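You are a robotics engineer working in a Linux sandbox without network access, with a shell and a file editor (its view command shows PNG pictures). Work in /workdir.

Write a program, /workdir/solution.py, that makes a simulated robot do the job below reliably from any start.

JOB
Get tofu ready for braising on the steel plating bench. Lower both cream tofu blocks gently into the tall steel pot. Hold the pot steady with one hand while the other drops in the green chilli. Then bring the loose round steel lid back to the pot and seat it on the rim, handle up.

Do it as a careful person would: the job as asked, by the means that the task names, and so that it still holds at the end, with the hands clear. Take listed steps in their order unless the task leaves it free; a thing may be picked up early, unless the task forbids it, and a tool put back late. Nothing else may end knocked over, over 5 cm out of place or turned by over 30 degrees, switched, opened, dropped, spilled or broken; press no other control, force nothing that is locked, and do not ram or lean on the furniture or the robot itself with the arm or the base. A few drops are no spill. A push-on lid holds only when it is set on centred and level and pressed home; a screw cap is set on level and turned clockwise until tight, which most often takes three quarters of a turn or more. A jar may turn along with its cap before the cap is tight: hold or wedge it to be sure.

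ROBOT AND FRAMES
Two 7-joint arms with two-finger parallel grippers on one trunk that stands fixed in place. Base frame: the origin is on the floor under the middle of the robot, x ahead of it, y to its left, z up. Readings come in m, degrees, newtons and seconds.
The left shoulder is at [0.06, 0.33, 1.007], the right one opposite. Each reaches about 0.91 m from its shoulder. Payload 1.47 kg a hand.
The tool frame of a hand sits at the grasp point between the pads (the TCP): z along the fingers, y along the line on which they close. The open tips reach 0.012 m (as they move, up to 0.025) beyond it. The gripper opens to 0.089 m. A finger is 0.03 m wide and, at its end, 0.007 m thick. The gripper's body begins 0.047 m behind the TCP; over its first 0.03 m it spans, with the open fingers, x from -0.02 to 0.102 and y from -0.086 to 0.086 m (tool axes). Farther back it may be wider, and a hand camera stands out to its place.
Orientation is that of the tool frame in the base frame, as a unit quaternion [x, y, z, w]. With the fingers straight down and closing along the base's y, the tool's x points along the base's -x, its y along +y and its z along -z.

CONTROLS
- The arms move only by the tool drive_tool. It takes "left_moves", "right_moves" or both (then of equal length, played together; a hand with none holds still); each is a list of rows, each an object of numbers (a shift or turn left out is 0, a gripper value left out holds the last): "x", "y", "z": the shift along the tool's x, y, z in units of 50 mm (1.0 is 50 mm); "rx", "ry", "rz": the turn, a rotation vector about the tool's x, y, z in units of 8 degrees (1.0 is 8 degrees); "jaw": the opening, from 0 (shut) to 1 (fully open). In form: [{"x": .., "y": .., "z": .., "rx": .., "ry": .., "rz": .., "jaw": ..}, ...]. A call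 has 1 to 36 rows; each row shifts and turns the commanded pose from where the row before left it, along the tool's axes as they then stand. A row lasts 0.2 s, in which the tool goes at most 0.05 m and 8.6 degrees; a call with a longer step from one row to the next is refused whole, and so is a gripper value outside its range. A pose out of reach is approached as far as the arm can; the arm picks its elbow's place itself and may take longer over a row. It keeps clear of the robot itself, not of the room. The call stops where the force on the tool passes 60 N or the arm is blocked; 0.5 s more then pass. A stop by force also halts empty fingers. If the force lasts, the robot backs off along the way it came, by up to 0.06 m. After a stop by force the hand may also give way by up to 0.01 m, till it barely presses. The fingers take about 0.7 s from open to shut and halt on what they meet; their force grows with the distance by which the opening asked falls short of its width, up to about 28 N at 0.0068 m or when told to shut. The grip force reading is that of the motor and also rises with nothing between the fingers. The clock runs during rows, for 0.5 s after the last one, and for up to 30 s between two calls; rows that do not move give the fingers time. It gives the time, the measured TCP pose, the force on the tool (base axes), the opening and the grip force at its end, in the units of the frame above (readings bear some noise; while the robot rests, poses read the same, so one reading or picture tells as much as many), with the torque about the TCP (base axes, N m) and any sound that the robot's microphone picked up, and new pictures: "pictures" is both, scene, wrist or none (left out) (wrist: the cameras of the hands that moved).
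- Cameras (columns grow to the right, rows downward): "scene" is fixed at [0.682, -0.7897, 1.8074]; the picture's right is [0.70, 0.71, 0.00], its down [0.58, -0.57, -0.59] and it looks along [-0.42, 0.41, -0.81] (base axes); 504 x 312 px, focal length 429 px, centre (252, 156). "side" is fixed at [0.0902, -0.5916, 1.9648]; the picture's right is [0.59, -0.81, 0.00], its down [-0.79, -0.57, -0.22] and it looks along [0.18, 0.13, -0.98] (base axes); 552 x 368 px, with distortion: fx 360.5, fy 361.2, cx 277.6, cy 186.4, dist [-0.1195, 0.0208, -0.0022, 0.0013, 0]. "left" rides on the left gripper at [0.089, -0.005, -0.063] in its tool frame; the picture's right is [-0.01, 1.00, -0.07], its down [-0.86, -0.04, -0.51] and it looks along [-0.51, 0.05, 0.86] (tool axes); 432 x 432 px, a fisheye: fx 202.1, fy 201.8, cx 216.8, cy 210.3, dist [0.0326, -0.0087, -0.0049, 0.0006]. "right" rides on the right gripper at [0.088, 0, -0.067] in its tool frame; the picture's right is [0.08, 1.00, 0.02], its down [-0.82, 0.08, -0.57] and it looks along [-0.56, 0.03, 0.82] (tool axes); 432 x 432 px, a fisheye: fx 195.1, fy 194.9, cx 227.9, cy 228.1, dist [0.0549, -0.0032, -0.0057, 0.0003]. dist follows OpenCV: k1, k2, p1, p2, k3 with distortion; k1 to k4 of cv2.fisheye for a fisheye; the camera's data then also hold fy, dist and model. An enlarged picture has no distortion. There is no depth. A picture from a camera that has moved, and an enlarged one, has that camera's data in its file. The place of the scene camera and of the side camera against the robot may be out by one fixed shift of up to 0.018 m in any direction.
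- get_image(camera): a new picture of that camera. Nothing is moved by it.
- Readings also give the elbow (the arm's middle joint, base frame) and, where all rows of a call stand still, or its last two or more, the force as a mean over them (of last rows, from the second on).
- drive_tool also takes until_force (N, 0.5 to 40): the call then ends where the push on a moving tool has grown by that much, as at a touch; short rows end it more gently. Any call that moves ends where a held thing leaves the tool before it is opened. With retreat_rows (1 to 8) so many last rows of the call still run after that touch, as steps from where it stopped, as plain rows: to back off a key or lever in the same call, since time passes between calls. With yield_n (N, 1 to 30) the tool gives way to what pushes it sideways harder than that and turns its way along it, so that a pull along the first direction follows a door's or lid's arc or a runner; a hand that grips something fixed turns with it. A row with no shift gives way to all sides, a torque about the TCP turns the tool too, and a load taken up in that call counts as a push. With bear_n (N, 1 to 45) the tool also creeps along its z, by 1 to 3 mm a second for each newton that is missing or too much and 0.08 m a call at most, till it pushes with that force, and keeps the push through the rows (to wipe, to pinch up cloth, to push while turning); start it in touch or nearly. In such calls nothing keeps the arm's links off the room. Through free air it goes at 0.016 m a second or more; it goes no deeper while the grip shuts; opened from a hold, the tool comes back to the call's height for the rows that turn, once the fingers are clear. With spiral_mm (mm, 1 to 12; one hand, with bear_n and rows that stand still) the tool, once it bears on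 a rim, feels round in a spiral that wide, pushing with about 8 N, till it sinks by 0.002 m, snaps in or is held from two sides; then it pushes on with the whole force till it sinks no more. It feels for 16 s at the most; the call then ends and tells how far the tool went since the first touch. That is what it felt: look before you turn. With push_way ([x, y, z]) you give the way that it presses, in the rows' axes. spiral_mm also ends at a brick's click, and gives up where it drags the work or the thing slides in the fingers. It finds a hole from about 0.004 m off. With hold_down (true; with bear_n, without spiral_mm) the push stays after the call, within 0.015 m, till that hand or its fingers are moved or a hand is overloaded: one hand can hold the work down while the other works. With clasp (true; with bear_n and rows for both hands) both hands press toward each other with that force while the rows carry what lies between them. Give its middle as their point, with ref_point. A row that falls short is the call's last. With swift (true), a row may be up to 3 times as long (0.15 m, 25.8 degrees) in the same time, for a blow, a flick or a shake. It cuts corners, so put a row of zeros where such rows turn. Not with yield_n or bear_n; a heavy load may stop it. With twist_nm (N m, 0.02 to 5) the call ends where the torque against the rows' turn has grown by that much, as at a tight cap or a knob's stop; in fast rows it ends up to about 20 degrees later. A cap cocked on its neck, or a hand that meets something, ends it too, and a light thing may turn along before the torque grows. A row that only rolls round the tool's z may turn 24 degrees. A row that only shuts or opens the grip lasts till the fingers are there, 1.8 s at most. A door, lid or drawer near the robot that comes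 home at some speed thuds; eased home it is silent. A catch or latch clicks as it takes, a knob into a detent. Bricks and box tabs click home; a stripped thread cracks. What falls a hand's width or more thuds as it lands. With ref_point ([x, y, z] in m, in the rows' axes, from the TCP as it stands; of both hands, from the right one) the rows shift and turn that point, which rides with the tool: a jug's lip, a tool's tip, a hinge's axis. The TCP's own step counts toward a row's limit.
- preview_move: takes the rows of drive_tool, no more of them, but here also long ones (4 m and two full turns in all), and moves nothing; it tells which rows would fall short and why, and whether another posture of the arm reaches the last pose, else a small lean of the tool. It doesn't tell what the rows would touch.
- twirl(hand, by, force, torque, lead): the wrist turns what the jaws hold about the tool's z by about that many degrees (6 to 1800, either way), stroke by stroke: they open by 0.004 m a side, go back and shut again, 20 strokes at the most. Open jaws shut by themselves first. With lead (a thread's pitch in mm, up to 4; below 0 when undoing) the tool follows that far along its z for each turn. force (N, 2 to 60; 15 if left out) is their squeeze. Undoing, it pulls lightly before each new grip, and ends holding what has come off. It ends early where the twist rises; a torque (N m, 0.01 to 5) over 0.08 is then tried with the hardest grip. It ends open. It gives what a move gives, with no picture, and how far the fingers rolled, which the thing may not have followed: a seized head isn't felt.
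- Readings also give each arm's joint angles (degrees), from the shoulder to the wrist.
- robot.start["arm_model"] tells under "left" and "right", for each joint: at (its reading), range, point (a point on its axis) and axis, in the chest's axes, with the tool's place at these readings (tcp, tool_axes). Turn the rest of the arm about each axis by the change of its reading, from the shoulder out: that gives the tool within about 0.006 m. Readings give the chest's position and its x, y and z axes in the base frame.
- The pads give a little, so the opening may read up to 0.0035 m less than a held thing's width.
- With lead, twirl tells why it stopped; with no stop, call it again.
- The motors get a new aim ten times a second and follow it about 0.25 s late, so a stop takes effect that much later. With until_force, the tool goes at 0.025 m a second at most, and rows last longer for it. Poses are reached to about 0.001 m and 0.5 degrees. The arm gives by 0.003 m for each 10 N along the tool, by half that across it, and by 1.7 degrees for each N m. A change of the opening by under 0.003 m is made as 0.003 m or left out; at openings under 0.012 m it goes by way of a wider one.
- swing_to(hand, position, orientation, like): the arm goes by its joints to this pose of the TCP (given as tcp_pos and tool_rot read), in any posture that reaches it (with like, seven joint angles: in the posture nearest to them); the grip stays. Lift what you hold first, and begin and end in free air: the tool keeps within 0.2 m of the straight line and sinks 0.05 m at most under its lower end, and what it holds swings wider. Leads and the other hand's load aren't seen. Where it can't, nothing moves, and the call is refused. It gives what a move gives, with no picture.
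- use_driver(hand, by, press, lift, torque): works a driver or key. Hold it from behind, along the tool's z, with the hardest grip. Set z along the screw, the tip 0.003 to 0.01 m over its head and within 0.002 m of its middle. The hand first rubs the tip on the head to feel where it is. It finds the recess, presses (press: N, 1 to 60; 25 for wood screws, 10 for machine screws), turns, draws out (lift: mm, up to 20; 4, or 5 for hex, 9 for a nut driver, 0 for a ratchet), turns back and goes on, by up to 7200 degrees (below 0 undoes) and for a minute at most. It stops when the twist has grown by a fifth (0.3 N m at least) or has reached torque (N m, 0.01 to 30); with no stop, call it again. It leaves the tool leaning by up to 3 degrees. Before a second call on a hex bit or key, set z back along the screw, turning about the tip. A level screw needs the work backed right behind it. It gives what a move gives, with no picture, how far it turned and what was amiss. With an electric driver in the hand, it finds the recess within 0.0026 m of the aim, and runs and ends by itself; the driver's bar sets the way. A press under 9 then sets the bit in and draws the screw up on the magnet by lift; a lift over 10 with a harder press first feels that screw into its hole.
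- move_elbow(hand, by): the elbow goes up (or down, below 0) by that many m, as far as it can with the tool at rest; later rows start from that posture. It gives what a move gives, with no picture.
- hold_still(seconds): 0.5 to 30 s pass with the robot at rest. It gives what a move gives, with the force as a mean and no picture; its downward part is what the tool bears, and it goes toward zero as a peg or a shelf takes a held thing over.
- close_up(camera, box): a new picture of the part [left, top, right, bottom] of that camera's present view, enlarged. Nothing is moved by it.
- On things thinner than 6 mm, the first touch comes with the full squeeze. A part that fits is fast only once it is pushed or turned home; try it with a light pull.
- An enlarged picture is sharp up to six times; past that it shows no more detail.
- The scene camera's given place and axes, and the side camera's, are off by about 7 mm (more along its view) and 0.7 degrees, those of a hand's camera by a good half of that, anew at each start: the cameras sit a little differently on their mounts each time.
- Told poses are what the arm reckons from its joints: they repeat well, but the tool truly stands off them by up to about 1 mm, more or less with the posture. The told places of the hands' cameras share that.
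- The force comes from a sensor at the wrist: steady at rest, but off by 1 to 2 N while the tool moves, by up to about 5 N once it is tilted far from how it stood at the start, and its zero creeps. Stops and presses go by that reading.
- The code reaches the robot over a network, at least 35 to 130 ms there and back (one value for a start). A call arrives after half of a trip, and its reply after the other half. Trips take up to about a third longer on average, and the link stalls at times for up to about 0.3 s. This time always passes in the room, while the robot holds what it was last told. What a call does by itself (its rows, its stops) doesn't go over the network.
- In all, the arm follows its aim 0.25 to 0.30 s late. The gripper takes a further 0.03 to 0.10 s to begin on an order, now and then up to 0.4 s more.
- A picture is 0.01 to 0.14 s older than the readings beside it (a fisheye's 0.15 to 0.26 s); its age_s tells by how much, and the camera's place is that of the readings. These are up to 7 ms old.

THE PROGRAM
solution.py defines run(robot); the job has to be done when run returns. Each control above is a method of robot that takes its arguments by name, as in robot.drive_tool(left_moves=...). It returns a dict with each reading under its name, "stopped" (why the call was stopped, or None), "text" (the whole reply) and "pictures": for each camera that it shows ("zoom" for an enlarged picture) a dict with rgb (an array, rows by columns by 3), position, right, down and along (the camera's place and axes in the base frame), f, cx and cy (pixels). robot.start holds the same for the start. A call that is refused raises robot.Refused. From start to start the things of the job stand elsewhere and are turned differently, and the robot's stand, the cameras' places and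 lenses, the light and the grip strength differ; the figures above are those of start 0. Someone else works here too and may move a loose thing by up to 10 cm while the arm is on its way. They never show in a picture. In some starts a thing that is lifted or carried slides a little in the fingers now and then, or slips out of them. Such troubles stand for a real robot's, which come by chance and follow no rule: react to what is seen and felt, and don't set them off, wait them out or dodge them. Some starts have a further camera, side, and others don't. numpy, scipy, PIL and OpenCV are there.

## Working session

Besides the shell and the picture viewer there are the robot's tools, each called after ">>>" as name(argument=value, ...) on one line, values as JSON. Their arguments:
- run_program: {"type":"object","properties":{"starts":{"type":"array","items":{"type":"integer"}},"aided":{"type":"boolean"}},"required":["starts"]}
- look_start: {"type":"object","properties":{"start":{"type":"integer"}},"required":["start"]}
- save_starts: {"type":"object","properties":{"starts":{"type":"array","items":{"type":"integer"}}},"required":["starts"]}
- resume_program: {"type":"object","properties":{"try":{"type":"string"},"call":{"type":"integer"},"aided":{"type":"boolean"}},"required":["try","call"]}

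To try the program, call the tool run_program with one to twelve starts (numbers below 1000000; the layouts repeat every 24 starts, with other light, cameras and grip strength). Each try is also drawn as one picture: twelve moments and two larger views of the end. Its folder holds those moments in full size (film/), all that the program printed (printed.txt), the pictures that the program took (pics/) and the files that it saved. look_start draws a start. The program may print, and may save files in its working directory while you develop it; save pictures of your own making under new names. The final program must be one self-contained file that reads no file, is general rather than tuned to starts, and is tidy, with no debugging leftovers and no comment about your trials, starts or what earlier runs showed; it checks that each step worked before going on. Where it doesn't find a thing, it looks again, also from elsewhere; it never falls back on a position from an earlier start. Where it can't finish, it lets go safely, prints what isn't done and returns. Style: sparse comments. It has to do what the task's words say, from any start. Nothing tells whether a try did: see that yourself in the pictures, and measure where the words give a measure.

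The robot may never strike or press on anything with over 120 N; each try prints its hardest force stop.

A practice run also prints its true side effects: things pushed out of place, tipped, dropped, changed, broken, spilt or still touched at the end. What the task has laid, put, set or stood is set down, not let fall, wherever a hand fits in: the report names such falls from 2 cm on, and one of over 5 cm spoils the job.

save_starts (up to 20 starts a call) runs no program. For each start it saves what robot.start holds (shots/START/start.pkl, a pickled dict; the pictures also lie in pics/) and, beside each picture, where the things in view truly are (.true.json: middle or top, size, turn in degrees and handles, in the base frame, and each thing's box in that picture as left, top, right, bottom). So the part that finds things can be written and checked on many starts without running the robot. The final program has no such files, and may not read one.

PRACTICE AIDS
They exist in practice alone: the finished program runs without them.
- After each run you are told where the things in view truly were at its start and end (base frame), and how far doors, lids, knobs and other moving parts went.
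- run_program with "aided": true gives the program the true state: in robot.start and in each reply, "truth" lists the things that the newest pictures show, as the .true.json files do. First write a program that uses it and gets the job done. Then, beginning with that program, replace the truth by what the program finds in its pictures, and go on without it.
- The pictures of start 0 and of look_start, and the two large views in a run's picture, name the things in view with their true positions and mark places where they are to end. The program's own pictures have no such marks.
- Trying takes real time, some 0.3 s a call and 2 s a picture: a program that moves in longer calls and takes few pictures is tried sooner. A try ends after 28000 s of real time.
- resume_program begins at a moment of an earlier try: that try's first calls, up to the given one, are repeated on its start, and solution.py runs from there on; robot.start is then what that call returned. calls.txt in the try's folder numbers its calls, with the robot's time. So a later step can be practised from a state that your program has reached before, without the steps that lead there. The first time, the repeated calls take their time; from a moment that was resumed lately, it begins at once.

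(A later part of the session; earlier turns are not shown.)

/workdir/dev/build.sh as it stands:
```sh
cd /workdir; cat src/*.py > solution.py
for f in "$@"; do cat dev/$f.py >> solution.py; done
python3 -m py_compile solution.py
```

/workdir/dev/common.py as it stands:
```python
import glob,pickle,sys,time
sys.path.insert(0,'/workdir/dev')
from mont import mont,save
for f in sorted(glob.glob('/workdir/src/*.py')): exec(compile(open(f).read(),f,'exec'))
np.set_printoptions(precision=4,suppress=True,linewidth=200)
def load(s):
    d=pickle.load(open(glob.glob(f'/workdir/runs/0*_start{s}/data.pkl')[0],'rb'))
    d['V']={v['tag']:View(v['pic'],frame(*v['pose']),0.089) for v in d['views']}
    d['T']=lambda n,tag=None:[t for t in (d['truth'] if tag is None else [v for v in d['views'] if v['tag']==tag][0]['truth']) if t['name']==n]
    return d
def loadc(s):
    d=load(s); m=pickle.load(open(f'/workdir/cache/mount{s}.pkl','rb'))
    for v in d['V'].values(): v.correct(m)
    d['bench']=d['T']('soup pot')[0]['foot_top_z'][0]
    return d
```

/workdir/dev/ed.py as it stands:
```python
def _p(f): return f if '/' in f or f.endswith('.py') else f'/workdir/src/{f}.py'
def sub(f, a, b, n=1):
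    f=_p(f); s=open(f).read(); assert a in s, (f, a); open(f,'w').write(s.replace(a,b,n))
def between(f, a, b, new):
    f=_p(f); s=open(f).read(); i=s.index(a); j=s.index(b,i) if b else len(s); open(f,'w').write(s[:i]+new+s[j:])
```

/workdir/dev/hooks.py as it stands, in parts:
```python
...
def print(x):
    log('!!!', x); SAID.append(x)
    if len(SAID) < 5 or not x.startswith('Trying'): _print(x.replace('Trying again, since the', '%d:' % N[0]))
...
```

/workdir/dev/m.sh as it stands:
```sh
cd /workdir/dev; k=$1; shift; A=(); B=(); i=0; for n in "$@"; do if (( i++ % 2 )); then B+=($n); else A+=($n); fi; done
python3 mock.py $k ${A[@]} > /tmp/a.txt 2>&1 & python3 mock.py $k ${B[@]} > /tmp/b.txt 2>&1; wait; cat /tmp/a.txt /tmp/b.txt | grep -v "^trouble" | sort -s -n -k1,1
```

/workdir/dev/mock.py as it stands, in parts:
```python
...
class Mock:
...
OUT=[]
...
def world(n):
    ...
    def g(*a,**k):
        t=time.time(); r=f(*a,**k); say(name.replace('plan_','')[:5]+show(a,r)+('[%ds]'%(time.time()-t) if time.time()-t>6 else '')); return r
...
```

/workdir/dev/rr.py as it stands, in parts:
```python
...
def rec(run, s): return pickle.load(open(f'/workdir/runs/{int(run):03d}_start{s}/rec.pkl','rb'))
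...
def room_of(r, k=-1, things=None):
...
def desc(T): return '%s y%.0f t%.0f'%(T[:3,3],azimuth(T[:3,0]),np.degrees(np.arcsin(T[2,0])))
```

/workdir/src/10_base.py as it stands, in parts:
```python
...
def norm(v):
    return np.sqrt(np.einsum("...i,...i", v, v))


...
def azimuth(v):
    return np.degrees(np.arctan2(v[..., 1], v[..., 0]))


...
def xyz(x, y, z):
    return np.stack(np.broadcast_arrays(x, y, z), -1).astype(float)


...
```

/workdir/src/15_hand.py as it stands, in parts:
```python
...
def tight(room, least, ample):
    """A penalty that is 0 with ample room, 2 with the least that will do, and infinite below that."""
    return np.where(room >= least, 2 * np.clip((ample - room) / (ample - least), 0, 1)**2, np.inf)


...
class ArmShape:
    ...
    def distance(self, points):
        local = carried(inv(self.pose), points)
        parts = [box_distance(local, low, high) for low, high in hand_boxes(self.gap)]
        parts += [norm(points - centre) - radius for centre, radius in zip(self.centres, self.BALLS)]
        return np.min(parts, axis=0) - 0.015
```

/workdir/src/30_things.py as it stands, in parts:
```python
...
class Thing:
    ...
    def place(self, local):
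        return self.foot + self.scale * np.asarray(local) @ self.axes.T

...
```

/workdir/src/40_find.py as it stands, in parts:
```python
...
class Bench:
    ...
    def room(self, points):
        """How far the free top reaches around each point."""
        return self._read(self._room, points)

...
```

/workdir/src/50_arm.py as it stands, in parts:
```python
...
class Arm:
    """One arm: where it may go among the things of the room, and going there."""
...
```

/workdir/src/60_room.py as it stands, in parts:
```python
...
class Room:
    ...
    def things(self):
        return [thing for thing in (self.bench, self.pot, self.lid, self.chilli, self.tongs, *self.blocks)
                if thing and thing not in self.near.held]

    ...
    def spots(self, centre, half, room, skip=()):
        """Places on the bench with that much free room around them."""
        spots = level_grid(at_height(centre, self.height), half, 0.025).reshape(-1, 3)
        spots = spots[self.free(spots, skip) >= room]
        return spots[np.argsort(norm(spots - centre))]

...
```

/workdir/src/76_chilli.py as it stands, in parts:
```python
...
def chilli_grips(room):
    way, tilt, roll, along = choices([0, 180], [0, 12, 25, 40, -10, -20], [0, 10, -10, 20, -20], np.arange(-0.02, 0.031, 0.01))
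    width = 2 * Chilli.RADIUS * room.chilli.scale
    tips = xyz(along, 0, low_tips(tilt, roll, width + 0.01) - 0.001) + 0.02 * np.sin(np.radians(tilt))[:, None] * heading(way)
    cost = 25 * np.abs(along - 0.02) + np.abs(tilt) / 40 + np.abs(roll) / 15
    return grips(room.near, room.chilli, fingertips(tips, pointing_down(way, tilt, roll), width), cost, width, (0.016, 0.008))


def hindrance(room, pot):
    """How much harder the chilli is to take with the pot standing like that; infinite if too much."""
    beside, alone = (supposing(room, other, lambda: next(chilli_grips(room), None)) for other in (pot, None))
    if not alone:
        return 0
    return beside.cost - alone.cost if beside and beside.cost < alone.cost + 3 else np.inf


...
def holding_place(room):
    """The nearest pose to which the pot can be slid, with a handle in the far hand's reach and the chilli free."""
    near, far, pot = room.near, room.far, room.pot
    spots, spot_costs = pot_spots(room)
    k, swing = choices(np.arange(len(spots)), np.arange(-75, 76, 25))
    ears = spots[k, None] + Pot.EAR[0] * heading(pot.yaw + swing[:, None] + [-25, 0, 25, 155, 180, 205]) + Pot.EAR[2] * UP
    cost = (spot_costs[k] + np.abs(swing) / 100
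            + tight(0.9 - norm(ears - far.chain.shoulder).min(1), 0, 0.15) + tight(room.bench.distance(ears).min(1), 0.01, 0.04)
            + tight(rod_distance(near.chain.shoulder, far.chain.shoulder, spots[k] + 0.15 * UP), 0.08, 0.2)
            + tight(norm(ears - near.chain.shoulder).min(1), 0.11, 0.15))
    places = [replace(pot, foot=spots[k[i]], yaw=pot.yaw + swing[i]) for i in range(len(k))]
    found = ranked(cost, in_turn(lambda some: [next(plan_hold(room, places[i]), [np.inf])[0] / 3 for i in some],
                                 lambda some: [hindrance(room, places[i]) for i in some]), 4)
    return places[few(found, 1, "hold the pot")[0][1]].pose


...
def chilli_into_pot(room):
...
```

```bash
cd /workdir/dev; cat > t_226.py <<'E'
from rr import *
r=rec(117,226); room=room_of(r)
print(room.pot.foot,room.chilli.foot,[b.foot for b in room.blocks])
t=time.time(); print(hindrance(room,room.pot),time.time()-t)
t=time.time(); P=holding_place(room); print(desc(P),time.time()-t)
E
python3 t_226.py; timeout 560 bash m.sh cl $(seq 0 95) | cut -c1-170
```

```text
[ 0.416 -0.476  0.812] [ 0.517 -0.481  0.812] []
inf 0.22161436080932617
[ 0.341 -0.476  0.812] y125 t0 47.58795619010925
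0 <chi 0.0> hold_0.8 <lid 0.0> | 4s 272rows
1 <chi 0.0> hold_1.0 <lid 0.7> | 5s 265rows
2 <chi 0.3> hold_1.0 <lid 0.0> | 5s 287rows
3 <chi 0.0> hold_0.6 <lid 0.3> | 4s 301rows
4 <chi 1.1> hold_0.9 <lid 0.1> | 4s 271rows
5 <chi 0.0> hold_1.0 <lid 0.2> | 4s 266rows
6 <chi 0.9> hold_1.0 xl !UNREACH sw <lid 0.1> | 7s 299rows
7 <chi 0.0> hold_0.9 <lid 0.0> | 5s 318rows
8 <chi 0.0> hold_0.6 xl sw sw <lid 0.1> | 5s 284rows
9 <chi 0.0> hold_1.5 <lid 0.2> sw | 4s 276rows
10 <pot 0.0> slide[ 0.34 -0.49] y128 <chi 0.0> hold_1.1 <pot 0.0> slide[ 0.42 -0.54] y128 <lid 0.2> | 44s 421rows
11 <chi 0.1> hold_1.0 <lid 0.6> | 5s 276rows
12 <chi 0.9> hold_0.9 xl sw <lid 0.0> | 5s 290rows
13 <chi 0.0> hold_1.0 sw <lid 0.1> | 7s 302rows
14 <chi 0.4> hold_0.8 <lid 0.0> | 4s 263rows
15 <chi 0.0> hold_1.0 <lid 0.0> | 4s 304rows
16 <chi 0.7> hold_1.4 sw <lid 0.3> | 5s 283rows
17 <chi 1.3> hold_0.6 <lid 0.1> | 3s 281rows
18 <chi 0.3> hold_0.9 <lid 0.0> | 4s 305rows
19 <chi 2.0> hold_0.8 <lid 0.0> | 4s 276rows
20 <chi 0.0> hold_1.1 <lid 0.0> | 5s 319rows
21 <pot 0.0> slide[ 0.28 -0.55] y91 <chi 1.2> hold_0.9 xr xr xr xr xr xr xr xr !the right arm found no way. sw <chi 1.3> hold_0.9 <pot 0.1> slide[ 0.15 -0.57] y116 <lid 0
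22 <chi 2.6> hold_1.0 <lid 0.1> sw | 4s 271rows
23 <chi 0.6> hold_0.9 <lid 0.0> sw | 4s 304rows
24 pot[-0.08 -0.  ] <chi 0.0> hold_0.8 <lid 0.0> | 4s 267rows
25 pot[0.06 0.  ] <chi 0.0> hold_0.9 <lid 0.7> | 4s 260rows
26 pot[0.01 0.07] <chi 1.6> hold_1.2 <lid 0.0> | 5s 270rows
27 pot[ 0.02 -0.09] <chi 0.0> hold_0.8 <lid 0.3> sw | 4s 315rows
28 pot[ 0.07 -0.06] <chi 1.1> hold_0.9 xl !UNREACH sw <lid 0.1> | 5s 266rows
29 pot[-0.05 -0.  ] <chi 0.0> hold_2.1 sw <lid 0.2> | 4s 278rows
30 pot[-0.06  0.03] <chi 0.9> xl hold_1.5 <lid 0.1> | 7s 290rows
31 pot[0.09 0.04] <chi 0.0> hold_1.1 sw <lid 0.0> | 5s 324rows
32 pot[-0.05 -0.03] <chi 0.0> hold_1.3 xl sw sw <lid 0.1> | 6s 276rows
33 pot[-0.07 -0.03] <chi 0.0> hold_1.5 <lid 0.2> | 4s 271rows
34 pot[ 0.03 -0.04] <chi 3.0> hold_0.9 <lid 0.2> | 4s 262rows
35 pot[ 0.09 -0.03] <chi 0.1> hold_0.9 <lid 0.6> | 4s 278rows
36 pot[-0.05  0.04] <chi 0.9> hold_1.2 <lid 0.0> | 4s 297rows
37 pot[-0.06  0.02] <chi 0.0> hold_0.9 <lid 0.1> | 4s 302rows
38 pot[-0.06 -0.06] <chi 0.4> hold_0.8 <lid 0.0> | 4s 265rows
39 pot[-0.07 -0.02] <chi 0.0> hold_1.4 <lid 0.0> | 4s 303rows
40 pot[-0.03 -0.08] <chi 0.7> hold_1.5 sw <lid 0.3> | 5s 285rows
41 pot[ 0.03 -0.05] <chi 0.3> hold_0.6 <lid 0.1> | 3s 281rows
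42 pot[-0.08  0.03] <chi 0.3> hold_1.2 sw <lid 0.0> | 4s 319rows
43 pot[ 0.03 -0.04] <pot 0.1> slide[ 0.47 -0.43] y103 <chi 0.4> hold_0.9 <pot 0.1> slide[ 0.44 -0.66] y103 <lid 0.0> | 61s 522rows
44 pot[ 0.07 -0.01] <chi 0.2> hold_1.2 <lid 0.0> | 4s 256rows
45 pot[ 0.03 -0.08] <pot 0.1> slide[ 0.31 -0.56] y116 <chi 1.2> hold_1.1 xr xr xr xr xr xr xr xr !the right arm found no way. sw <chi 1.3> hold_1.1 <pot 0.1> slide[ 0.19 
46 pot[-0.05 -0.04] <chi 2.5> hold_1.0 <lid 0.3> | 4s 304rows
47 pot[ 0.   -0.09] <chi 0.6> hold_0.9 xl sw <lid 0.0> sw | 6s 297rows
48 chilli[-0.06 -0.04] <chi 0.0> hold_0.8 <lid 0.0> | 4s 266rows
49 chilli[-0.06 -0.04] <chi 0.0> hold_1.0 <lid 0.7> | 4s 288rows
50 chilli[ 0.08 -0.01] !there is no room to take the chilli. !there is no room to take the chilli. !there is no room to take the chilli. !there is no room to take the chi
51 chilli[-0.01 -0.09] <chi 0.0> hold_0.6 <lid 0.3> | 4s 295rows
52 chilli[-0.07 -0.04] <chi 0.0> hold_0.9 <lid 0.1> | 4s 252rows
53 chilli[-0.01 -0.05] <chi 0.0> hold_1.0 <lid 0.2> | 5s 264rows
54 chilli[-0.07  0.06] <chi 0.9> hold_1.0 xl !UNREACH sw sw <lid 0.1> | 6s 295rows
55 chilli[-0.03  0.04] <chi 0.0> hold_0.9 <lid 0.0> | 4s 315rows
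56 chilli[0.01 0.08] <chi 1.0> hold_0.6 <lid 0.1> | 4s 331rows
57 chilli[0.04 0.06] <chi 0.0> hold_1.5 <lid 0.2> sw | 4s 280rows
58 chilli[ 0.05 -0.04] <chi 3.9> hold_0.9 <lid 0.2> | 4s 267rows
59 chilli[ 0.04 -0.07] <chi 0.3> hold_1.0 <lid 0.6> | 5s 270rows
60 chilli[-0.09 -0.03] <chi 0.0> hold_0.9 xl !UNREACH sw <lid 0.0> | 5s 245rows
61 chilli[ 0.07 -0.  ] <chi 0.2> hold_1.0 xr <lid 0.1> sw | 9s 298rows
62 chilli[-0.   -0.08] <chi 0.0> hold_0.8 <lid 0.0> | 4s 259rows
63 chilli[0.03 0.05] <chi 0.0> hold_1.0 <lid 0.0> | 4s 307rows
64 chilli[0.08 0.05] <chi 6.9> hold_1.4 <lid 0.3> | 5s 275rows
65 chilli[0.06 0.02] <chi 1.7> hold_0.6 <lid 0.1> | 3s 281rows
66 chilli[-0.03 -0.09] <chi 0.0> hold_0.9 sw <lid 0.0> | 4s 292rows
67 chilli[0.05 0.05] <chi 0.2> hold_0.8 <lid 0.0> | 3s 255rows
68 chilli[-0.06 -0.01] <chi 1.2> hold_1.1 <lid 0.0> | 5s 337rows
69 chilli[ 0.03 -0.07] <pot 0.0> slide[ 0.28 -0.55] y91 !there is no room to take the chilli. !UNREACH sw !there is no room to take the chilli. !there is no room to take 
70 chilli[ 0.02 -0.06] <chi 0.5> hold_1.0 <lid 0.1> | 4s 297rows
71 chilli[-0.06 -0.07] <chi 0.0> hold_0.9 xl sw <lid 0.0> | 5s 253rows
72 lid[0.05 0.04] <chi 0.0> hold_0.8 <lid 0.1> | 4s 267rows
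73 lid[0.04 0.08] <chi 0.0> hold_1.0 <lid 0.3> | 4s 262rows
74 lid[ 0.05 -0.02] <chi 0.3> hold_1.0 <lid 0.0> | 5s 301rows
75 lid[-0.03 -0.08] <chi 0.0> hold_0.6 <lid 0.1> | 4s 304rows
76 lid[ 0.09 -0.01] <chi 1.1> hold_0.9 <lid 0.5> | 4s 290rows
77 lid[ 0.02 -0.07] <chi 0.0> hold_1.0 <lid 0.0> | 4s 303rows
78 lid[ 0.06 -0.04] <chi 0.9> hold_1.0 xl !UNREACH sw <lid 0.0> | 7s 296rows
79 lid[0.04 0.04] <chi 0.0> hold_0.9 <lid 0.1> | 5s 315rows
80 lid[0.06 0.03] <chi 0.0> hold_0.6 xl sw sw <lid 0.1> sw | 5s 306rows
81 lid[0.06 0.04] <chi 0.0> hold_1.5 <lid 0.3> | 4s 276rows
82 lid[ 0.06 -0.01] <pot 0.0> slide[ 0.34 -0.49] y128 <chi 0.0> hold_1.1 <pot 0.0> slide[ 0.42 -0.54] y128 <lid 0.1> | 36s 450rows
83 lid[0.06 0.02] <chi 0.1> hold_1.0 <lid 1.4> | 5s 281rows
84 lid[-0.01 -0.06] <chi 0.9> hold_0.9 xl sw <lid 0.0> | 5s 316rows
85 lid[-0.03 -0.05] <chi 0.0> hold_1.0 sw <lid 0.0> | 7s 305rows
86 lid[ 0.02 -0.07] <chi 0.4> hold_0.8 <lid 0.0> | 4s 264rows
87 lid[0.1 0. ] <chi 0.0> hold_1.0 <lid 0.0> | 4s 301rows
88 lid[-0.02 -0.06] <chi 0.7> hold_1.4 sw <lid 0.2> | 5s 282rows
89 lid[0.09 0.01] <chi 1.3> hold_0.6 <lid 0.0> | 3s 283rows
90 lid[-0.03 -0.06] <chi 0.3> hold_0.9 <lid 0.0> | 4s 307rows
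91 lid[-0.03 -0.05] <chi 2.0> hold_0.8 <lid 0.0> | 3s 318rows
92 lid[0.02 0.05] <chi 0.0> hold_1.1 <lid 0.0> | 5s 319rows
93 lid[0. 0.] <pot 0.0> slide[ 0.28 -0.55] y91 <chi 1.2> hold_0.9 xr xr xr xr xr xr xr xr !the right arm found no way. sw <chi 1.3> hold_0.9 <pot 0.1> slide[ 0.15 -0.57] 
94 lid[-0.06 -0.06] <chi 2.6> hold_1.0 <lid 0.1> | 4s 275rows
95 lid[0.06 0.07] <chi 0.6> hold_0.9 <lid 0.1> sw | 4s 298rows
```

```bash
cd /workdir/dev; cat > t_21.py <<'E'
import sys; sys.argv=['x']
from mock import *
np.set_printoptions(precision=3, suppress=True, linewidth=200)
def desc(T): return '%s y%.0f t%.0f'%(T[:3,3],azimuth(T[:3,0]),np.degrees(np.arcsin(T[2,0])))
_t=Arm.travel
def t(s,*g,**k):
    print(s.name,[f.name for f in traceback.extract_stack()[-3:-1]],desc(s.pose),np.degrees(s.joints).round(),'->',[desc(x) for x in g[:8]] if len(g)==8 else desc(g[0]))
    return _t(s,*g,**k)
room=world(21); room.blocks=[]
Arm.travel=t
common.chilli_into_pot(room); print(OUT)
print(np.degrees(room.near.chain.low),np.degrees(room.near.chain.high))
E
python3 t_21.py | cut -c1-420
```

```text
right ['inspect', 'look'] [ 0.085 -0.581  1.204] y6 t15 [ -98.  -35.   -1.  109.   15.  109. -100.] -> [ 0.526 -0.592  1.064] y4 t15
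right ['p', 'pick'] [ 0.526 -0.592  1.064] y4 t15 [-80.   1.  48. 104.   9.  63. -40.] -> [ 0.227 -0.558  1.066] y-78 t0
right ['inspect', 'look'] [ 0.351 -0.566  1.066] y-103 t-0 [-105.  -36.   49.  119.   26.   86.   39.] -> [ 0.295 -0.483  1.184] y-105 t15
right ['inspect', 'look'] [ 0.295 -0.483  1.184] y-105 t15 [-97. -56.  34. 114.  20. 103.  39.] -> [ 0.606 -0.519  1.064] y-101 t15
right ['p', 'pick'] [ 0.606 -0.519  1.064] y-101 t15 [-143.  -46.   96.   76.   33.   88.   61.] -> [ 0.587 -0.598  0.916] y-123 t0
right ['inspect', 'look'] [ 0.587 -0.598  0.901] y-123 t0 [-157.  -52.  107.   89.   51.   77.   67.] -> [ 0.198 -0.685  1.134] y60 t15
left ['g', 'hold_pot'] [0.33  0.33  1.247] y10 t-0 [  0. -28.   0.  95.  -0. 113.  10.] -> [ 0.271 -0.369  1.01 ] y2 t0
right ['chilli_into_pot', 'drop_in'] [ 0.198 -0.685  1.134] y60 t15 [-115.  -11.   34.   98.   16.  103. -140.] -> ['[ 0.27  -0.555  1.072] y-140 t10', '[ 0.285 -0.542  1.072] y40 t10', '[ 0.268 -0.552  1.072] y-160 t10', '[ 0.273 -0.557  1.072] y-120 t10', '[ 0.276 -0.558  1.072] y-100 t10', '[ 0.268 -0.549  1.072] y180 t10', '[ 0.279 -0.558  1.072] y-80 t10', '[ 0.287 -0.549  1.072] y0 t10']
left ['withdraw', 'park'] [ 0.271 -0.369  1.01 ] y2 t-0 [ 36.  33.  48. 103.  37.  -7.  28.] -> [0.33  0.33  1.247] y10 t0
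right ['clear_hands', 'set_down'] [ 0.198 -0.685  1.134] y60 t15 [-115.  -11.   34.   98.   16.  103. -140.] -> [ 0.587 -0.598  0.896] y-123 t0
right ['inspect', 'look'] [ 0.548 -0.499  1.189] y-116 t15 [-11.  18.  -1.  58. -15. 108. 100.] -> [ 0.623 -0.525  1.064] y-116 t15
right ['p', 'pick'] [ 0.623 -0.525  1.064] y-116 t15 [-12.  29.  -1.  63. -14.  91. 102.] -> [ 0.586 -0.598  0.919] y-123 t-10
right ['inspect', 'look'] [ 0.586 -0.598  0.904] y-123 t-10 [-31.  26.   0.  93.  11.  61.  87.] -> [ 0.198 -0.685  1.134] y60 t15
left ['g', 'hold_pot'] [0.33  0.33  1.247] y10 t-0 [  2. -28.  -1.  95.  -1. 113.  11.] -> [ 0.271 -0.369  1.01 ] y2 t0
right ['chilli_into_pot', 'drop_in'] [ 0.198 -0.685  1.134] y60 t15 [ -55.   -9.  -18.   98.    8.  101. -132.] -> ['[ 0.273 -0.552  1.083] y-140 t10', '[ 0.281 -0.545  1.083] y40 t10', '[ 0.275 -0.554  1.083] y-120 t10', '[ 0.277 -0.554  1.083] y-100 t10', '[ 0.272 -0.551  1.083] y-160 t10', '[ 0.278 -0.554  1.083] y-80 t10', '[ 0.272 -0.549  1.083] y180 t10', '[ 0.28  -0.553  1.083] y-60 t10']
left ['withdraw', 'park'] [ 0.271 -0.369  1.01 ] y2 t-0 [ 35.  34.  48. 104.  27.  -8.  38.] -> [0.33  0.33  1.247] y10 t0
right ['inspect', 'look'] [ 0.273 -0.552  1.069] y-140 t10 [-95. -45.  38. 129.  16.  87.  74.] -> [ 0.326 -0.501  1.184] y-135 t15
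right ['p', 'pick'] [ 0.326 -0.501  1.184] y-135 t15 [-96. -41.  43. 104.  12. 104.  79.] -> [ 0.205 -0.571  1.066] y-73 t0
right ['inspect', 'look'] [ 0.096 -0.625  1.066] y-48 t0 [-75. -36.  -6. 132.  -3.  83. -31.] -> [ 0.09  -0.546  1.184] y-24 t15
['<pot 0.0>', 'slide[ 0.28 -0.55] y91', '<chi 1.2>', 'hold_0.9', 'xr', 'xr', 'xr', 'xr', 'xr', 'xr', 'xr', 'xr', '!the right arm found no way.', 'sw', '<chi 1.3>', 'hold_0.9', '<pot 0.1>', 'slide[ 0.15 -0.57] y116']
[-175. -116. -175.   -3. -175.  -95. -175.] [175. 118. 175. 181. 175. 178. 175.]
```

```bash
cd /workdir/dev; cat > e_.py <<'E'
from ed import *
sub('76_chilli','''    cost = (spot_costs[k] + np.abs(swing) / 100
''','''    cost = (spot_costs[k] + np.abs(swing) / 100 + tight(room.chilli.distance(spots[k]), 0.1, 0.18)
''')
E
python3 e_.py; bash build.sh; cat > t_21.py <<'E'
import sys; sys.argv=['x']
from mock import *
np.set_printoptions(precision=3, suppress=True, linewidth=200)
for n in (50,69,64,10,22):
    room=world(n); room.blocks=[]
    c=room.chilli; P=c.place(xyz(np.arange(-.04,.05,.02),0,.009))
    print(n,c.foot,c.yaw,norm((c.foot-room.near.chain.shoulder)[:2]),[(type(t).__name__,t.distance(P)) for t in room.things() if t is not c and t.distance(P).min()<.1], next((g.cost for g in chilli_grips(room)),None))
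E
python3 t_21.py | cut -c1-420; python3 t_226.py
```

```text
50 [ 0.656 -0.369  0.827] 220.56330242046843 0.5967591174688952 [('Bench', array([0.043, 0.041, 0.029, 0.028, 0.031])), ('Tongs', array([0.02 , 0.021, 0.021, 0.021, 0.026]))] None
69 [ 0.627 -0.648  0.829] 57.34883429750187 0.6505789989110007 [('Bench', array([0.023, 0.026, 0.028, 0.036, 0.02 ])), ('Tongs', array([0.052, 0.071, 0.09 , 0.109, 0.128]))] None
64 [0.787 0.018 0.81 ] 126.83150340416054 0.8059688890718374 [('Bench', array([0.052, 0.045, 0.043, 0.04 , 0.039])), ('Tongs', array([0.058, 0.075, 0.093, 0.111, 0.13 ]))] 6.921743962047458
10 [ 0.516 -0.478  0.811] 296.69319465155905 0.47905585931714106 [('Bench', array([0.152, 0.133, 0.117, 0.095, 0.079])), ('Pot', array([0.044, 0.038, 0.034, 0.034, 0.038])), ('Tongs', array([0.105, 0.1  , 0.098, 0.099, 0.104]))] 6.201787783782121
22 [ 0.693 -0.067  0.823] 178.1561557196817 0.685543224859112 [('Bench', array([0.032, 0.032, 0.037, 0.045, 0.054]))] 2.562796145174925
[ 0.416 -0.476  0.812] [ 0.517 -0.481  0.812] []
inf 0.20743966102600098
[ 0.316 -0.476  0.812] y125 t0 20.464147806167603
```

```bash
cd /workdir; bash dev/build.sh; cp solution.py bak/v118.py; bash dev/build.sh hooks
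```

```text
(no output)
```

>>> run_program(starts=[226,238,247,251,255,257,259,260,250,243], aided=true)

```text
start 226: the program ran to its end; ended at 595 s after 317 calls; force stops 0; side effects: none; picture: runs/118_start226/film.png
truly, at the start (base frame, m): tofu block middle [0.533, -0.396, 0.828]; soup pot middle [0.418, -0.536, 0.903], turned 128.0 degrees; tofu block middle [0.633, -0.31, 0.828]; chilli middle [0.514, -0.474, 0.823], turned -63.0 degrees; pot lid middle [0.157, -0.61, 0.833], turned -172.0 degrees
truly, at the end (base frame, m): tofu block middle [0.444, -0.52, 0.853]; soup pot middle [0.414, -0.54, 0.903], turned 129.0 degrees; tofu block middle [0.383, -0.557, 0.853]; chilli middle [0.402, -0.508, 0.827], turned -164.0 degrees; pot lid middle [0.414, -0.539, 1.013], turned 130.0 degrees
truly, parts that move: induction plate heat dial turns from 210 (shut) to 0 (open) degrees: 210 at the start, 210 to 210 on the way, 210 at the end; rice cooker lid latch turns from 0 (shut) to 20 (open) degrees: -0 at the start, -0 to -0 on the way, -0 at the end; rice cooker lid turns from 0 (shut) to 88 (open) degrees: -0 at the start, -0 to -0 on the way, -0 at the end; microwave time dial turns from 0 (shut) to 330 (open) degrees: 0 at the start, 0 to 0 on the way, 0 at the end
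75: right hand lost what it held.

start 238: the program ran to its end; ended at 754 s after 394 calls; force stops 0; side effects: none; picture: runs/118_start238/film.png
truly, at the start (base frame, m): tofu block middle [0.57, -0.284, 0.839]; soup pot middle [0.43, -0.391, 0.915], turned 58.0 degrees; tofu block middle [0.656, -0.186, 0.84]; chilli middle [0.694, -0.07, 0.835], turned 177.0 degrees; pot lid middle [0.234, -0.567, 0.845], turned 61.0 degrees
truly, at the end (base frame, m): tofu block middle [0.441, -0.357, 0.865]; soup pot middle [0.432, -0.39, 0.915], turned 60.0 degrees; tofu block middle [0.421, -0.422, 0.865]; chilli middle [0.431, -0.393, 0.837], turned 162.0 degrees; pot lid middle [0.434, -0.39, 1.025], turned 60.0 degrees
truly, parts that move: induction plate heat dial turns from 210 (shut) to 0 (open) degrees: 210 at the start, 210 to 210 on the way, 210 at the end
64: right hand lost what it held.
166: right hand lost what it held.
180: right hand lost what it held.

start 247: the program ran to its end; ended at 563 s after 294 calls; force stops 0; side effects: none; picture: runs/118_start247/film.png
truly, at the start (base frame, m): tofu block middle [0.542, -0.369, 0.842]; soup pot middle [0.334, -0.494, 0.917], turned 123.0 degrees; tofu block middle [0.641, -0.286, 0.842]; chilli middle [0.598, -0.373, 0.837], turned 133.0 degrees; pot lid middle [0.09, -0.712, 0.847], turned -46.0 degrees
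truly, at the end (base frame, m): tofu block middle [0.35, -0.465, 0.867]; soup pot middle [0.334, -0.494, 0.917], turned 123.0 degrees; tofu block middle [0.317, -0.523, 0.867]; chilli middle [0.327, -0.49, 0.841], turned 150.0 degrees; pot lid middle [0.336, -0.494, 1.027], turned 120.0 degrees
truly, parts that move: induction plate heat dial turns from 210 (shut) to 0 (open) degrees: 210 at the start, 210 to 210 on the way, 210 at the end; rice cooker lid latch turns from 0 (shut) to 20 (open) degrees: -0 at the start, -0 to -0 on the way, -0 at the end
206: right arm found no way.

start 251: the program ran to its end; ended at 514 s after 266 calls; force stops 0; side effects: none; picture: runs/118_start251/film.png
truly, at the start (base frame, m): tofu block middle [0.403, 0.486, 0.832]; soup pot middle [0.568, 0.412, 0.907], turned 22.0 degrees; tofu block middle [0.32, 0.586, 0.832]; chilli middle [0.216, 0.6, 0.827], turned -34.0 degrees; pot lid middle [0.72, -0.048, 0.837], turned -79.0 degrees
truly, at the end (base frame, m): tofu block middle [0.585, 0.442, 0.857]; soup pot middle [0.567, 0.413, 0.907], turned 22.0 degrees; tofu block middle [0.55, 0.384, 0.857]; chilli middle [0.56, 0.419, 0.831], turned 152.0 degrees; pot lid middle [0.566, 0.413, 1.017], turned -156.0 degrees
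truly, parts that move: induction plate heat dial turns from 210 (shut) to 0 (open) degrees: 210 at the start, 210 to 210 on the way, 210 at the end; microwave time dial turns from 0 (shut) to 330 (open) degrees: 0 at the start, 0 to 0 on the way, 0 at the end; rice cooker lid latch turns from 0 (shut) to 20 (open) degrees: -0 at the start, -0 to -0 on the way, -0 at the end
Trying again, since stopped in row 5 (left hand): the arm was blocked (forearm on something outside); the commanded pose is now the measured one.

start 255: the program ran to its end; ended at 812 s after 477 calls; force stops 0; side effects: none; picture: runs/118_start255/film.png
truly, at the start (base frame, m): tofu block middle [0.532, -0.344, 0.83]; soup pot middle [0.464, -0.538, 0.905], turned 147.0 degrees; tofu block middle [0.624, -0.252, 0.83]; chilli middle [0.535, -0.226, 0.825], turned 175.0 degrees; pot lid middle [0.003, -0.708, 0.835], turned 132.0 degrees
truly, at the end (base frame, m): tofu block middle [0.494, -0.522, 0.856]; soup pot middle [0.464, -0.538, 0.905], turned 147.0 degrees; tofu block middle [0.435, -0.554, 0.856]; chilli middle [0.459, -0.537, 0.828], turned 123.0 degrees; pot lid middle [0.465, -0.538, 1.015], turned 150.0 degrees
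truly, parts that move: induction plate heat dial turns from 210 (shut) to 0 (open) degrees: 210 at the start, 210 to 210 on the way, 210 at the end; microwave time dial turns from 0 (shut) to 330 (open) degrees: 0 at the start, 0 to 0 on the way, 0 at the end; fan switch turns from 0 (shut) to 34 (open) degrees: -0 at the start, -0 to -0 on the way, -0 at the end; rice cooker lid latch turns from 0 (shut) to 20 (open) degrees: -0 at the start, -0 to -0 on the way, -0 at the end

start 257: the program ran to its end; ended at 531 s after 272 calls; force stops 0; side effects: none; picture: runs/118_start257/film.png
truly, at the start (base frame, m): tofu block middle [0.521, -0.342, 0.841]; soup pot middle [0.424, -0.532, 0.916], turned 113.0 degrees; tofu block middle [0.615, -0.251, 0.841]; chilli middle [0.301, -0.364, 0.836], turned 3.0 degrees; pot lid middle [0.115, -0.644, 0.846], turned 74.0 degrees; induction plate heat dial middle [0.638, -0.464, 0.862], turned to 210.0 degrees (shut 210.0, open 0.0)
truly, at the end (base frame, m): tofu block middle [0.454, -0.515, 0.866]; soup pot middle [0.424, -0.532, 0.916], turned 113.0 degrees; tofu block middle [0.395, -0.55, 0.866]; chilli middle [0.433, -0.536, 0.839], turned -59.0 degrees; pot lid middle [0.426, -0.533, 1.026], turned -70.0 degrees
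truly, parts that move: induction plate heat dial turns from 210 (shut) to 0 (open) degrees: 210 at the start, 210 to 210 on the way, 210 at the end; microwave time dial turns from 0 (shut) to 330 (open) degrees: 0 at the start, 0 to 0 on the way, 0 at the end

start 259: the program ran to its end; ended at 605 s after 332 calls; force stops 0; side effects: none; picture: runs/118_start259/film.png
truly, at the start (base frame, m): tofu block middle [0.5, -0.433, 0.83]; soup pot middle [0.415, -0.613, 0.905], turned 104.0 degrees; tofu block middle [0.597, -0.347, 0.831]; chilli middle [0.292, -0.469, 0.825], turned 42.0 degrees; pot lid middle [0.081, -0.67, 0.835], turned -156.0 degrees
truly, at the end (base frame, m): tofu block middle [0.45, -0.606, 0.855]; soup pot middle [0.415, -0.613, 0.905], turned 104.0 degrees; tofu block middle [0.381, -0.618, 0.856]; chilli middle [0.405, -0.582, 0.83], turned 18.0 degrees; pot lid middle [0.415, -0.614, 1.015], turned 97.0 degrees
truly, parts that move: induction plate heat dial turns from 210 (shut) to 0 (open) degrees: 210 at the start, 210 to 210 on the way, 210 at the end; microwave time dial turns from 0 (shut) to 330 (open) degrees: 0 at the start, 0 to 0 on the way, 0 at the end
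253: fingers missed the lid.
295: pot keeps moving.

start 260: the program ran to its end; ended at 441 s after 231 calls; force stops 0; side effects: none; picture: runs/118_start260/film.png
truly, at the start (base frame, m): tofu block middle [0.471, -0.379, 0.837]; soup pot middle [0.305, -0.457, 0.912], turned -141.0 degrees; tofu block middle [0.558, -0.283, 0.837]; chilli middle [0.442, -0.274, 0.832], turned -164.0 degrees; pot lid middle [0.047, -0.764, 0.842], turned 33.0 degrees
truly, at the end (base frame, m): tofu block middle [0.321, -0.426, 0.862]; soup pot middle [0.305, -0.457, 0.912], turned -141.0 degrees; tofu block middle [0.287, -0.487, 0.862]; chilli middle [0.305, -0.462, 0.835], turned -19.0 degrees; pot lid middle [0.305, -0.459, 1.022], turned 40.0 degrees
truly, parts that move: induction plate heat dial turns from 210 (shut) to 0 (open) degrees: 210 at the start, 210 to 210 on the way, 210 at the end

start 250: the program ran to its end; ended at 519 s after 275 calls; force stops 0; side effects: none; picture: runs/118_start250/film.png
truly, at the start (base frame, m): tofu block middle [0.533, -0.396, 0.828]; soup pot middle [0.418, -0.536, 0.903], turned 128.0 degrees; tofu block middle [0.633, -0.31, 0.828]; chilli middle [0.514, -0.474, 0.823], turned -63.0 degrees; pot lid middle [0.157, -0.61, 0.833], turned -172.0 degrees
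truly, at the end (base frame, m): tofu block middle [0.448, -0.519, 0.853]; soup pot middle [0.419, -0.534, 0.903], turned 127.0 degrees; tofu block middle [0.389, -0.55, 0.853]; chilli middle [0.398, -0.506, 0.827], turned -143.0 degrees; pot lid middle [0.418, -0.533, 1.013], turned -50.0 degrees
truly, parts that move: induction plate heat dial turns from 210 (shut) to 0 (open) degrees: 210 at the start, 210 to 210 on the way, 210 at the end

start 243: the program ran to its end; ended at 555 s after 299 calls; force stops 0; side effects: none; picture: runs/118_start243/film.png
truly, at the start (base frame, m): tofu block middle [0.557, -0.275, 0.833]; soup pot middle [0.424, -0.371, 0.908], turned 125.0 degrees; tofu block middle [0.644, -0.175, 0.833]; chilli middle [0.56, -0.065, 0.828], turned 129.0 degrees; pot lid middle [0.262, -0.527, 0.838], turned 159.0 degrees
truly, at the end (base frame, m): tofu block middle [0.442, -0.341, 0.858]; soup pot middle [0.425, -0.371, 0.908], turned 124.0 degrees; tofu block middle [0.408, -0.402, 0.858]; chilli middle [0.427, -0.383, 0.899], turned -109.0 degrees; pot lid middle [0.426, -0.372, 1.018], turned 120.0 degrees
truly, parts that move: induction plate heat dial turns from 210 (shut) to 0 (open) degrees: 210 at the start, 210 to 210 on the way, 210 at the end
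```

```bash
cd /workdir; n=$(grep -n "blocked" runs/118_start251/log.txt | head -1 | cut -d: -f1); sed -n "$((n-14)),$((n+12))p" runs/118_start251/log.txt | grep -v truth | cut -c1-220
```

```text
   snap 32 landed_in_pot/locate/inspect/look
   find pot [0.5664 0.4124 0.8178] y22 =0.69 | [0.6734 0.4794 0.8178] y98 =0.19
   fit tongs [0.2523 0.7245 0.8178] y320 =1.05 d [-2.7  2.3  0. ] s1.000
   snap 33 landed_in_pot
225 452s locate/inspect/look/travel l[0.6545, -0.0323, 1.0515] F[-0.1, -0.8, 0.6] g28.0/0.1 q[3, 49, 65, 54, -53, 84, 36] 
   snap 34 locate/inspect/look
   find lid [ 0.7213 -0.048   0.8178] y100 =0.87 | [ 0.762  -0.0944  0.8178] y47 =0.15
229 457s pick/travel l[0.7208, -0.0439, 0.9207] F[0.0, -0.3, 0.4] g28.0/0.0 q[-6, 73, 77, 53, -51, 65, -38] 
   snap 35 pick
   fit lid [ 0.7206 -0.0474  0.8178] y-79 =0.81 d [-0.7  0.6  0. ] s1.000
233 459s pick/move l[0.72, -0.0434, 0.8946] F[0.3, -0.3, 0.5] g28.0/0.0 q[-7, 76, 78, 55, -54, 64, -37] 
234 461s pick/feel/move l[0.7212, -0.0432, 0.8833] F[0.2, -0.4, 0.3] g28.0/0.1 q[-7, 77, 78, 55, -54, 62, -38] the arm was blocked (forearm on something outside)
!!! Trying again, since stopped in row 5 (left hand): the arm was blocked (forearm on something outside); the commanded pose is now the measured one.
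235 462s recovering/clear_hands/let_go/jaw l[0.7212, -0.0432, 0.8833] F[0.2, -0.4, 0.3] g32.1/0.0 q[-7, 77, 78, 55, -54, 62, -38] 
236 464s recovering/clear_hands/let_go/move l[0.7207, -0.0429, 1.023] F[0.4, -0.3, 0.3] g32.1/0.0 q[10, 68, 74, 23, -45, 82, -45] 
237 466s locate/inspect/look/unwind l[0.6169, 0.0158, 1.1778] F[0.6, 0.2, 0.6] g32.1/0.0 q[-20, 49, 90, 59, -37, 84, -31] 
238 469s locate/inspect/look/unwind/swing l[0.6022, 0.0381, 1.1786] F[0.1, -0.2, 0.3] g32.1/0.2 q[26, 22, 0, 57, 4, 86, -17] 
239 471s locate/inspect/look/travel l[0.6725, -0.0003, 1.0512] F[0.3, -0.2, 0.5] g32.1/0.0 q[25, 36, 2, 57, 2, 72, -17] 
   snap 36 locate/inspect/look
   find lid [ 0.7212 -0.0489  0.8178] y101 =0.85 | [ 0.7623 -0.0523  0.8178] y115 =0.17
   NOROUTE
243 476s pick/travel/unwind l[0.6044, 0.0377, 1.1772] F[0.2, 0.0, 0.2] g32.1/0.1 q[24, 22, 3, 56, 3, 86, -17] 
244 481s pick/travel/unwind/swing l[0.615, 0.0129, 1.178] F[0.3, -0.1, 0.2] g32.1/0.0 q[29, 22, -2, 58, 4, 80, 130] 
```

```bash
cd /workdir; cat dev/lg.sh; grep -v truth runs/118_start259/log.txt | awk '$1==244{f=1} f' | sed 's/ q\[[^]]*\]//' | cut -c1-150 | head -120
```

```text
# lg.sh RUN START FROM TO
grep -v "truth\|snap " /workdir/runs/$(printf %03d $1)_start$2/log.txt | awk -v a=$3 -v b=$4 '/^[0-9]/{p=($1>=a && $1<=b)} p' | sed 's/, /,/g; s/  */ /g' | cut -c1-${W:-135}
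```

```bash
cd /workdir; bash dev/lg.sh 118 251 190 225 | grep -v "find\|fit\|squeeze" | cut -c1-150; echo; bash dev/lg.sh 118 259 240 332 | sed 's/ q\[[^]]*\]//; s/ q\[.*//' | cut -c1-120
```

```text
190 379s pick/move l[0.2327,0.5891,0.8793] F[0.0,-0.6,0.4] g34.0/0.1 q[-54,-24,-1,155,-1,48,-89] 
191 381s pick/feel/move l[0.2337,0.5904,0.8449] F[0.0,-0.3,0.7] g34.0/0.1 q[-54,-18,-1,158,-1,40,-89] 
200 395s lift/move l[0.2336,0.5902,0.8904] F[0.0,-0.3,0.4] g17.6/1.9 q[-55,-25,0,154,0,50,-89] 
201 400s hold_pot/locate/inspect/look/travel l[0.4665,0.5342,1.1239] F[0.2,-0.4,0.5] g17.6/1.8 q[-42,-6,6,99,15,85,-87] 
205 410s hold_pot/travel r[0.4284,0.306,0.976] F[0.8,-1.1,0.0] g30.0/0.0 q[89,50,-47,105,-16,-50,-36] 
209 415s hold_pot/feel/move r[0.4542,0.3583,0.9643] F[0.6,-0.5,0.4] g30.0/0.1 q[82,58,-42,87,-16,-42,-33] 
210 417s hold_pot/jaw r[0.4541,0.3588,0.9634] F[0.6,-1.0,0.1] g8.8/27.4 q[82,58,-42,87,-16,-42,-34] 
211 423s drop_in/travel l[0.5604,0.4254,1.0744] F[-0.4,-0.7,0.8] g17.6/1.0 q[-40,18,47,82,-29,97,126] 
212 428s drop_in/feel/move l[0.5607,0.424,0.9791] F[-0.2,-0.6,0.4] g17.6/1.6 q[-42,19,47,96,-30,83,131] 
213 429s drop_in/let_go/jaw l[0.5607,0.4242,0.9791] F[-0.2,-0.5,0.3] g28.0/0.0 q[-42,19,47,96,-30,83,131] 
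214 431s drop_in/let_go/move l[0.5606,0.4248,1.058] F[-0.3,-0.3,0.1] g28.0/0.1 q[-39,18,46,84,-29,95,126] 
215 433s drop_in/withdraw/jaw r[0.4536,0.3587,0.9644] F[0.9,-1.0,0.3] g29.5/0.1 q[82,58,-42,87,-16,-42,-34] 
216 434s drop_in/withdraw/move r[0.4265,0.3057,0.9766] F[0.6,-0.6,0.3] g29.5/0.1 q[89,49,-46,105,-15,-50,-38] 
217 441s drop_in/withdraw/park/travel r[0.3302,-0.3295,1.247] F[0.6,-0.9,0.2] g29.5/0.0 q[136,32,-157,94,13,115,-8] 
218 443s landed_in_pot/locate/inspect/look/travel l[0.5806,0.3457,1.1721] F[0.0,0.3,0.0] g28.0/0.0 q[-27,23,51,59,-32,110,111] 
225 452s locate/inspect/look/travel l[0.6545,-0.0323,1.0515] F[-0.1,-0.8,0.6] g28.0/0.1 q[3,49,65,54,-53,84,36] 

242 496s locate/inspect/look/travel r[0.0119,-0.6754,1.0495] F[-0.3,0.0,0.2] g28.1/0.0 
 find lid [ 0.0807 -0.6708 0.8157] y24 =0.87 | [ 0.1089 -0.7418 0.8157] y21 =0.23
246 499s pick/travel r[0.0805,-0.6712,0.9198] F[0.1,-0.2,0.4] g28.1/0.1 
 fit lid [ 0.0797 -0.671 0.8157] y24 =0.65 d [-1. -0.2 0. ] s1.000
250 502s pick/move r[0.0808,-0.671,0.8942] F[0.1,-0.1,0.3] g28.1/0.0 
251 504s pick/feel/move r[0.0809,-0.6709,0.8591] F[0.3,-0.2,0.5] g28.1/0.1 
252 505s pick/jaw r[0.0809,-0.6709,0.8589] F[0.2,-0.3,0.6] g0.0/22.7 
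253 507s pick/jaw r[0.0809,-0.6709,0.859] F[0.2,-0.1,0.6] g28.8/0.0 
!!! Trying again,since the fingers missed the lid.
254 508s recovering/clear_hands/let_go/jaw r[0.0809,-0.6709,0.8589] F[0.3,-0.4,0.6] g32.8/0.0 
255 511s recovering/clear_hands/let_go/move r[0.0814,-0.6708,1.0468] F[0.2,-0.2,0.7] g32.8/0.1 
256 512s locate/inspect/look/travel r[0.0156,-0.6926,1.0497] F[0.1,-0.4,0.2] g32.8/0.1 
 find lid [ 0.1137 -0.7213 0.8157] y24 =0.74 | [ 0.1133 -0.64 0.8157] y168 =0.20
260 516s locate/inspect/look/travel r[0.0517,-0.7482,1.0496] F[0.1,-0.5,0.2] g32.8/0.1 
 find lid [ 0.1141 -0.7218 0.8157] y24 =0.83 | [ 0.173 -0.7653 0.8157] y39 =0.13
264 519s pick/travel r[0.1092,-0.7214,0.9178] F[-0.5,-0.4,0.5] g28.8/0.1 
 fit lid [ 0.1139 -0.7218 0.8157] y24 =0.75 d [-0.2 0. 0. ] s1.000
268 521s pick/move r[0.1094,-0.7217,0.8931] F[-0.4,-0.6,0.6] g28.8/0.0 
269 524s pick/feel/move r[0.1098,-0.7218,0.8585] F[-0.6,-0.6,0.3] g28.8/0.0 
270 525s pick/jaw r[0.1099,-0.7217,0.8581] F[-0.5,-0.5,0.4] g8.0/27.8 
271 526s lift/move r[0.1103,-0.7219,0.9034] F[-0.3,-0.3,-1.4] g8.0/28.0 
272 532s seat_lid/travel r[0.4179,-0.6087,1.0683] F[-0.6,0.3,-0.6] g8.0/27.8 
 fit pot [ 0.4165 -0.6163 0.8157] y103 =0.18 d [ 0.2 -4.2 0. ] s1.000
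276 536s seat_lid/locate/inspect/look/travel r[0.3976,-0.4555,1.1198] F[-0.7,-0.3,-1.1] g8.0/27.9 
 find pot [ 0.4146 -0.6132 0.8157] y104 =0.57 | [ 0.3156 -0.674 0.8157] y50 =0.20
280 540s seat_lid/travel r[0.4162,-0.6083,1.0683] F[-1.1,0.3,-0.2] g8.0/27.8 
 fit pot [ 0.4151 -0.6163 0.8157] y104 =0.18 d [ 0.5 -3.1 0. ] s1.000
284 544s seat_lid/locate/inspect/look/travel r[0.3966,-0.4561,1.1197] F[-0.5,-0.1,-0.7] g8.0/27.6 
 find pot [ 0.4149 -0.6131 0.8157] y104 =0.57 | [ 0.3111 -0.6701 0.8157] y48 =0.21
288 549s seat_lid/travel r[0.416,-0.609,1.0675] F[-0.9,0.6,-0.4] g8.0/27.6 
 fit pot [ 0.4143 -0.6116 0.8157] y103 =0.19 d [-0.5 1.5 0. ] s1.000
292 553s seat_lid/locate/inspect/look/travel r[0.3968,-0.4566,1.1191] F[-0.9,-0.8,-0.7] g8.0/27.6 
 find pot [ 0.4147 -0.613 0.8157] y103 =0.58 | [ 0.311 -0.6708 0.8157] y48 =0.19
!!! Trying again,since the pot keeps moving.
296 561s recovering/clear_hands/set_down/travel r[0.1096,-0.7225,0.8985] F[-0.4,-0.7,-1.1] g8.0/28.0 
297 563s recovering/clear_hands/set_down/feel/move r[0.1097,-0.7227,0.8723] F[-0.4,-0.6,-1.1] g8.0/28.0 TO
298 564s recovering/clear_hands/set_down/feel/move r[0.1091,-0.723,0.8714] F[-0.4,-0.6,-0.8] g8.0/27.7 TOU
299 565s recovering/clear_hands/set_down/feel/move r[0.1089,-0.7231,0.8713] F[-0.3,-0.6,-1.3] g8.0/27.8 TO
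300 566s recovering/clear_hands/set_down/feel/move r[0.1093,-0.7232,0.8702] F[-0.2,-0.6,0.1] g8.0/28.1 TOU
301 567s recovering/clear_hands/set_down/let_go/jaw r[0.1096,-0.7232,0.8704] F[-0.5,-0.6,0.5] g28.8/0.0 
302 568s recovering/clear_hands/set_down/let_go/move r[0.1094,-0.7227,0.9307] F[-0.4,-0.5,0.4] g28.8/0.0 
303 570s recovering/clear_hands/let_go/jaw r[0.1094,-0.7228,0.9309] F[-0.4,-0.6,0.4] g32.8/0.0 
304 572s recovering/clear_hands/let_go/move r[0.1102,-0.723,1.0455] F[-0.2,-0.8,0.5] g32.8/0.1 
305 573s locate/inspect/look/travel r[0.0501,-0.7495,1.0501] F[0.4,-0.7,0.0] g32.8/0.0 
 find lid [ 0.1155 -0.7249 0.8157] y19 =0.82 | [ 0.1645 -0.7881 0.8157] y42 =0.19
309 576s pick/travel r[0.1129,-0.7241,0.9191] F[-0.4,-0.3,0.8] g28.8/0.0 
 fit lid [ 0.1147 -0.7252 0.8157] y19 =0.68 d [-0.8 -0.4 0. ] s1.000
313 579s pick/move r[0.1128,-0.7238,0.8933] F[-0.4,-0.3,0.6] g28.8/0.1 
314 581s pick/feel/move r[0.1127,-0.7236,0.8589] F[-0.3,-0.3,0.7] g28.8/0.0 
315 582s pick/jaw r[0.1128,-0.7234,0.8595] F[-0.3,-0.4,0.7] g7.6/27.7 
316 584s lift/move r[0.1119,-0.7234,0.9045] F[-0.4,-0.5,-1.0] g7.6/27.9 
317 589s seat_lid/travel r[0.4168,-0.61,1.069] F[-0.2,0.1,-0.9] g7.6/28.3 
 fit pot [ 0.414 -0.6187 0.8157] y106 =0.21 d [-0.6 -5.7 0. ] s1.000
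321 593s seat_lid/feel/move r[0.4169,-0.6112,1.0395] F[-0.1,0.0,0.8] g7.6/28.2 TOUCH
322 594s seat_lid/feel/move r[0.417,-0.6108,1.0396] F[-0.1,-0.2,1.1] g7.6/27.9 TOUCH
323 595s seat_lid/feel/move r[0.4165,-0.6108,1.0393] F[0.0,-0.1,1.4] g7.6/27.8 TOUCH
324 596s seat_lid/feel/move r[0.4165,-0.6108,1.0393] F[-0.1,0.1,1.2] g7.6/28.0 TOUCH
325 597s seat_lid/feel/move r[0.4168,-0.611,1.0393] F[0.0,0.0,1.0] g7.6/28.1 TOUCH
326 598s seat_lid/let_go/jaw r[0.4168,-0.6108,1.0394] F[-0.2,0.0,0.9] g29.6/0.1 
327 600s seat_lid/let_go/move r[0.417,-0.6103,1.0994] F[-0.2,-0.2,0.9] g30.0/0.0 
328 602s locate/inspect/look/travel r[0.4064,-0.5458,1.1703] F[-0.1,0.0,1.0] g30.0/0.1 
 find lid [ 0.4146 -0.6142 0.9957] y98 =0.69 | [ 0.4864 -0.7212 0.9957] y39 =0.23
 fit pot [ 0.4139 -0.6134 0.8157] y104 =0.28 d [-0.8 -0.5 0. ] s1.000
332 605s swing r[0.3301,-0.3305,1.2471] F[0.3,-0.3,0.3] g29.6/0.1 
cpu 107.670236856
```

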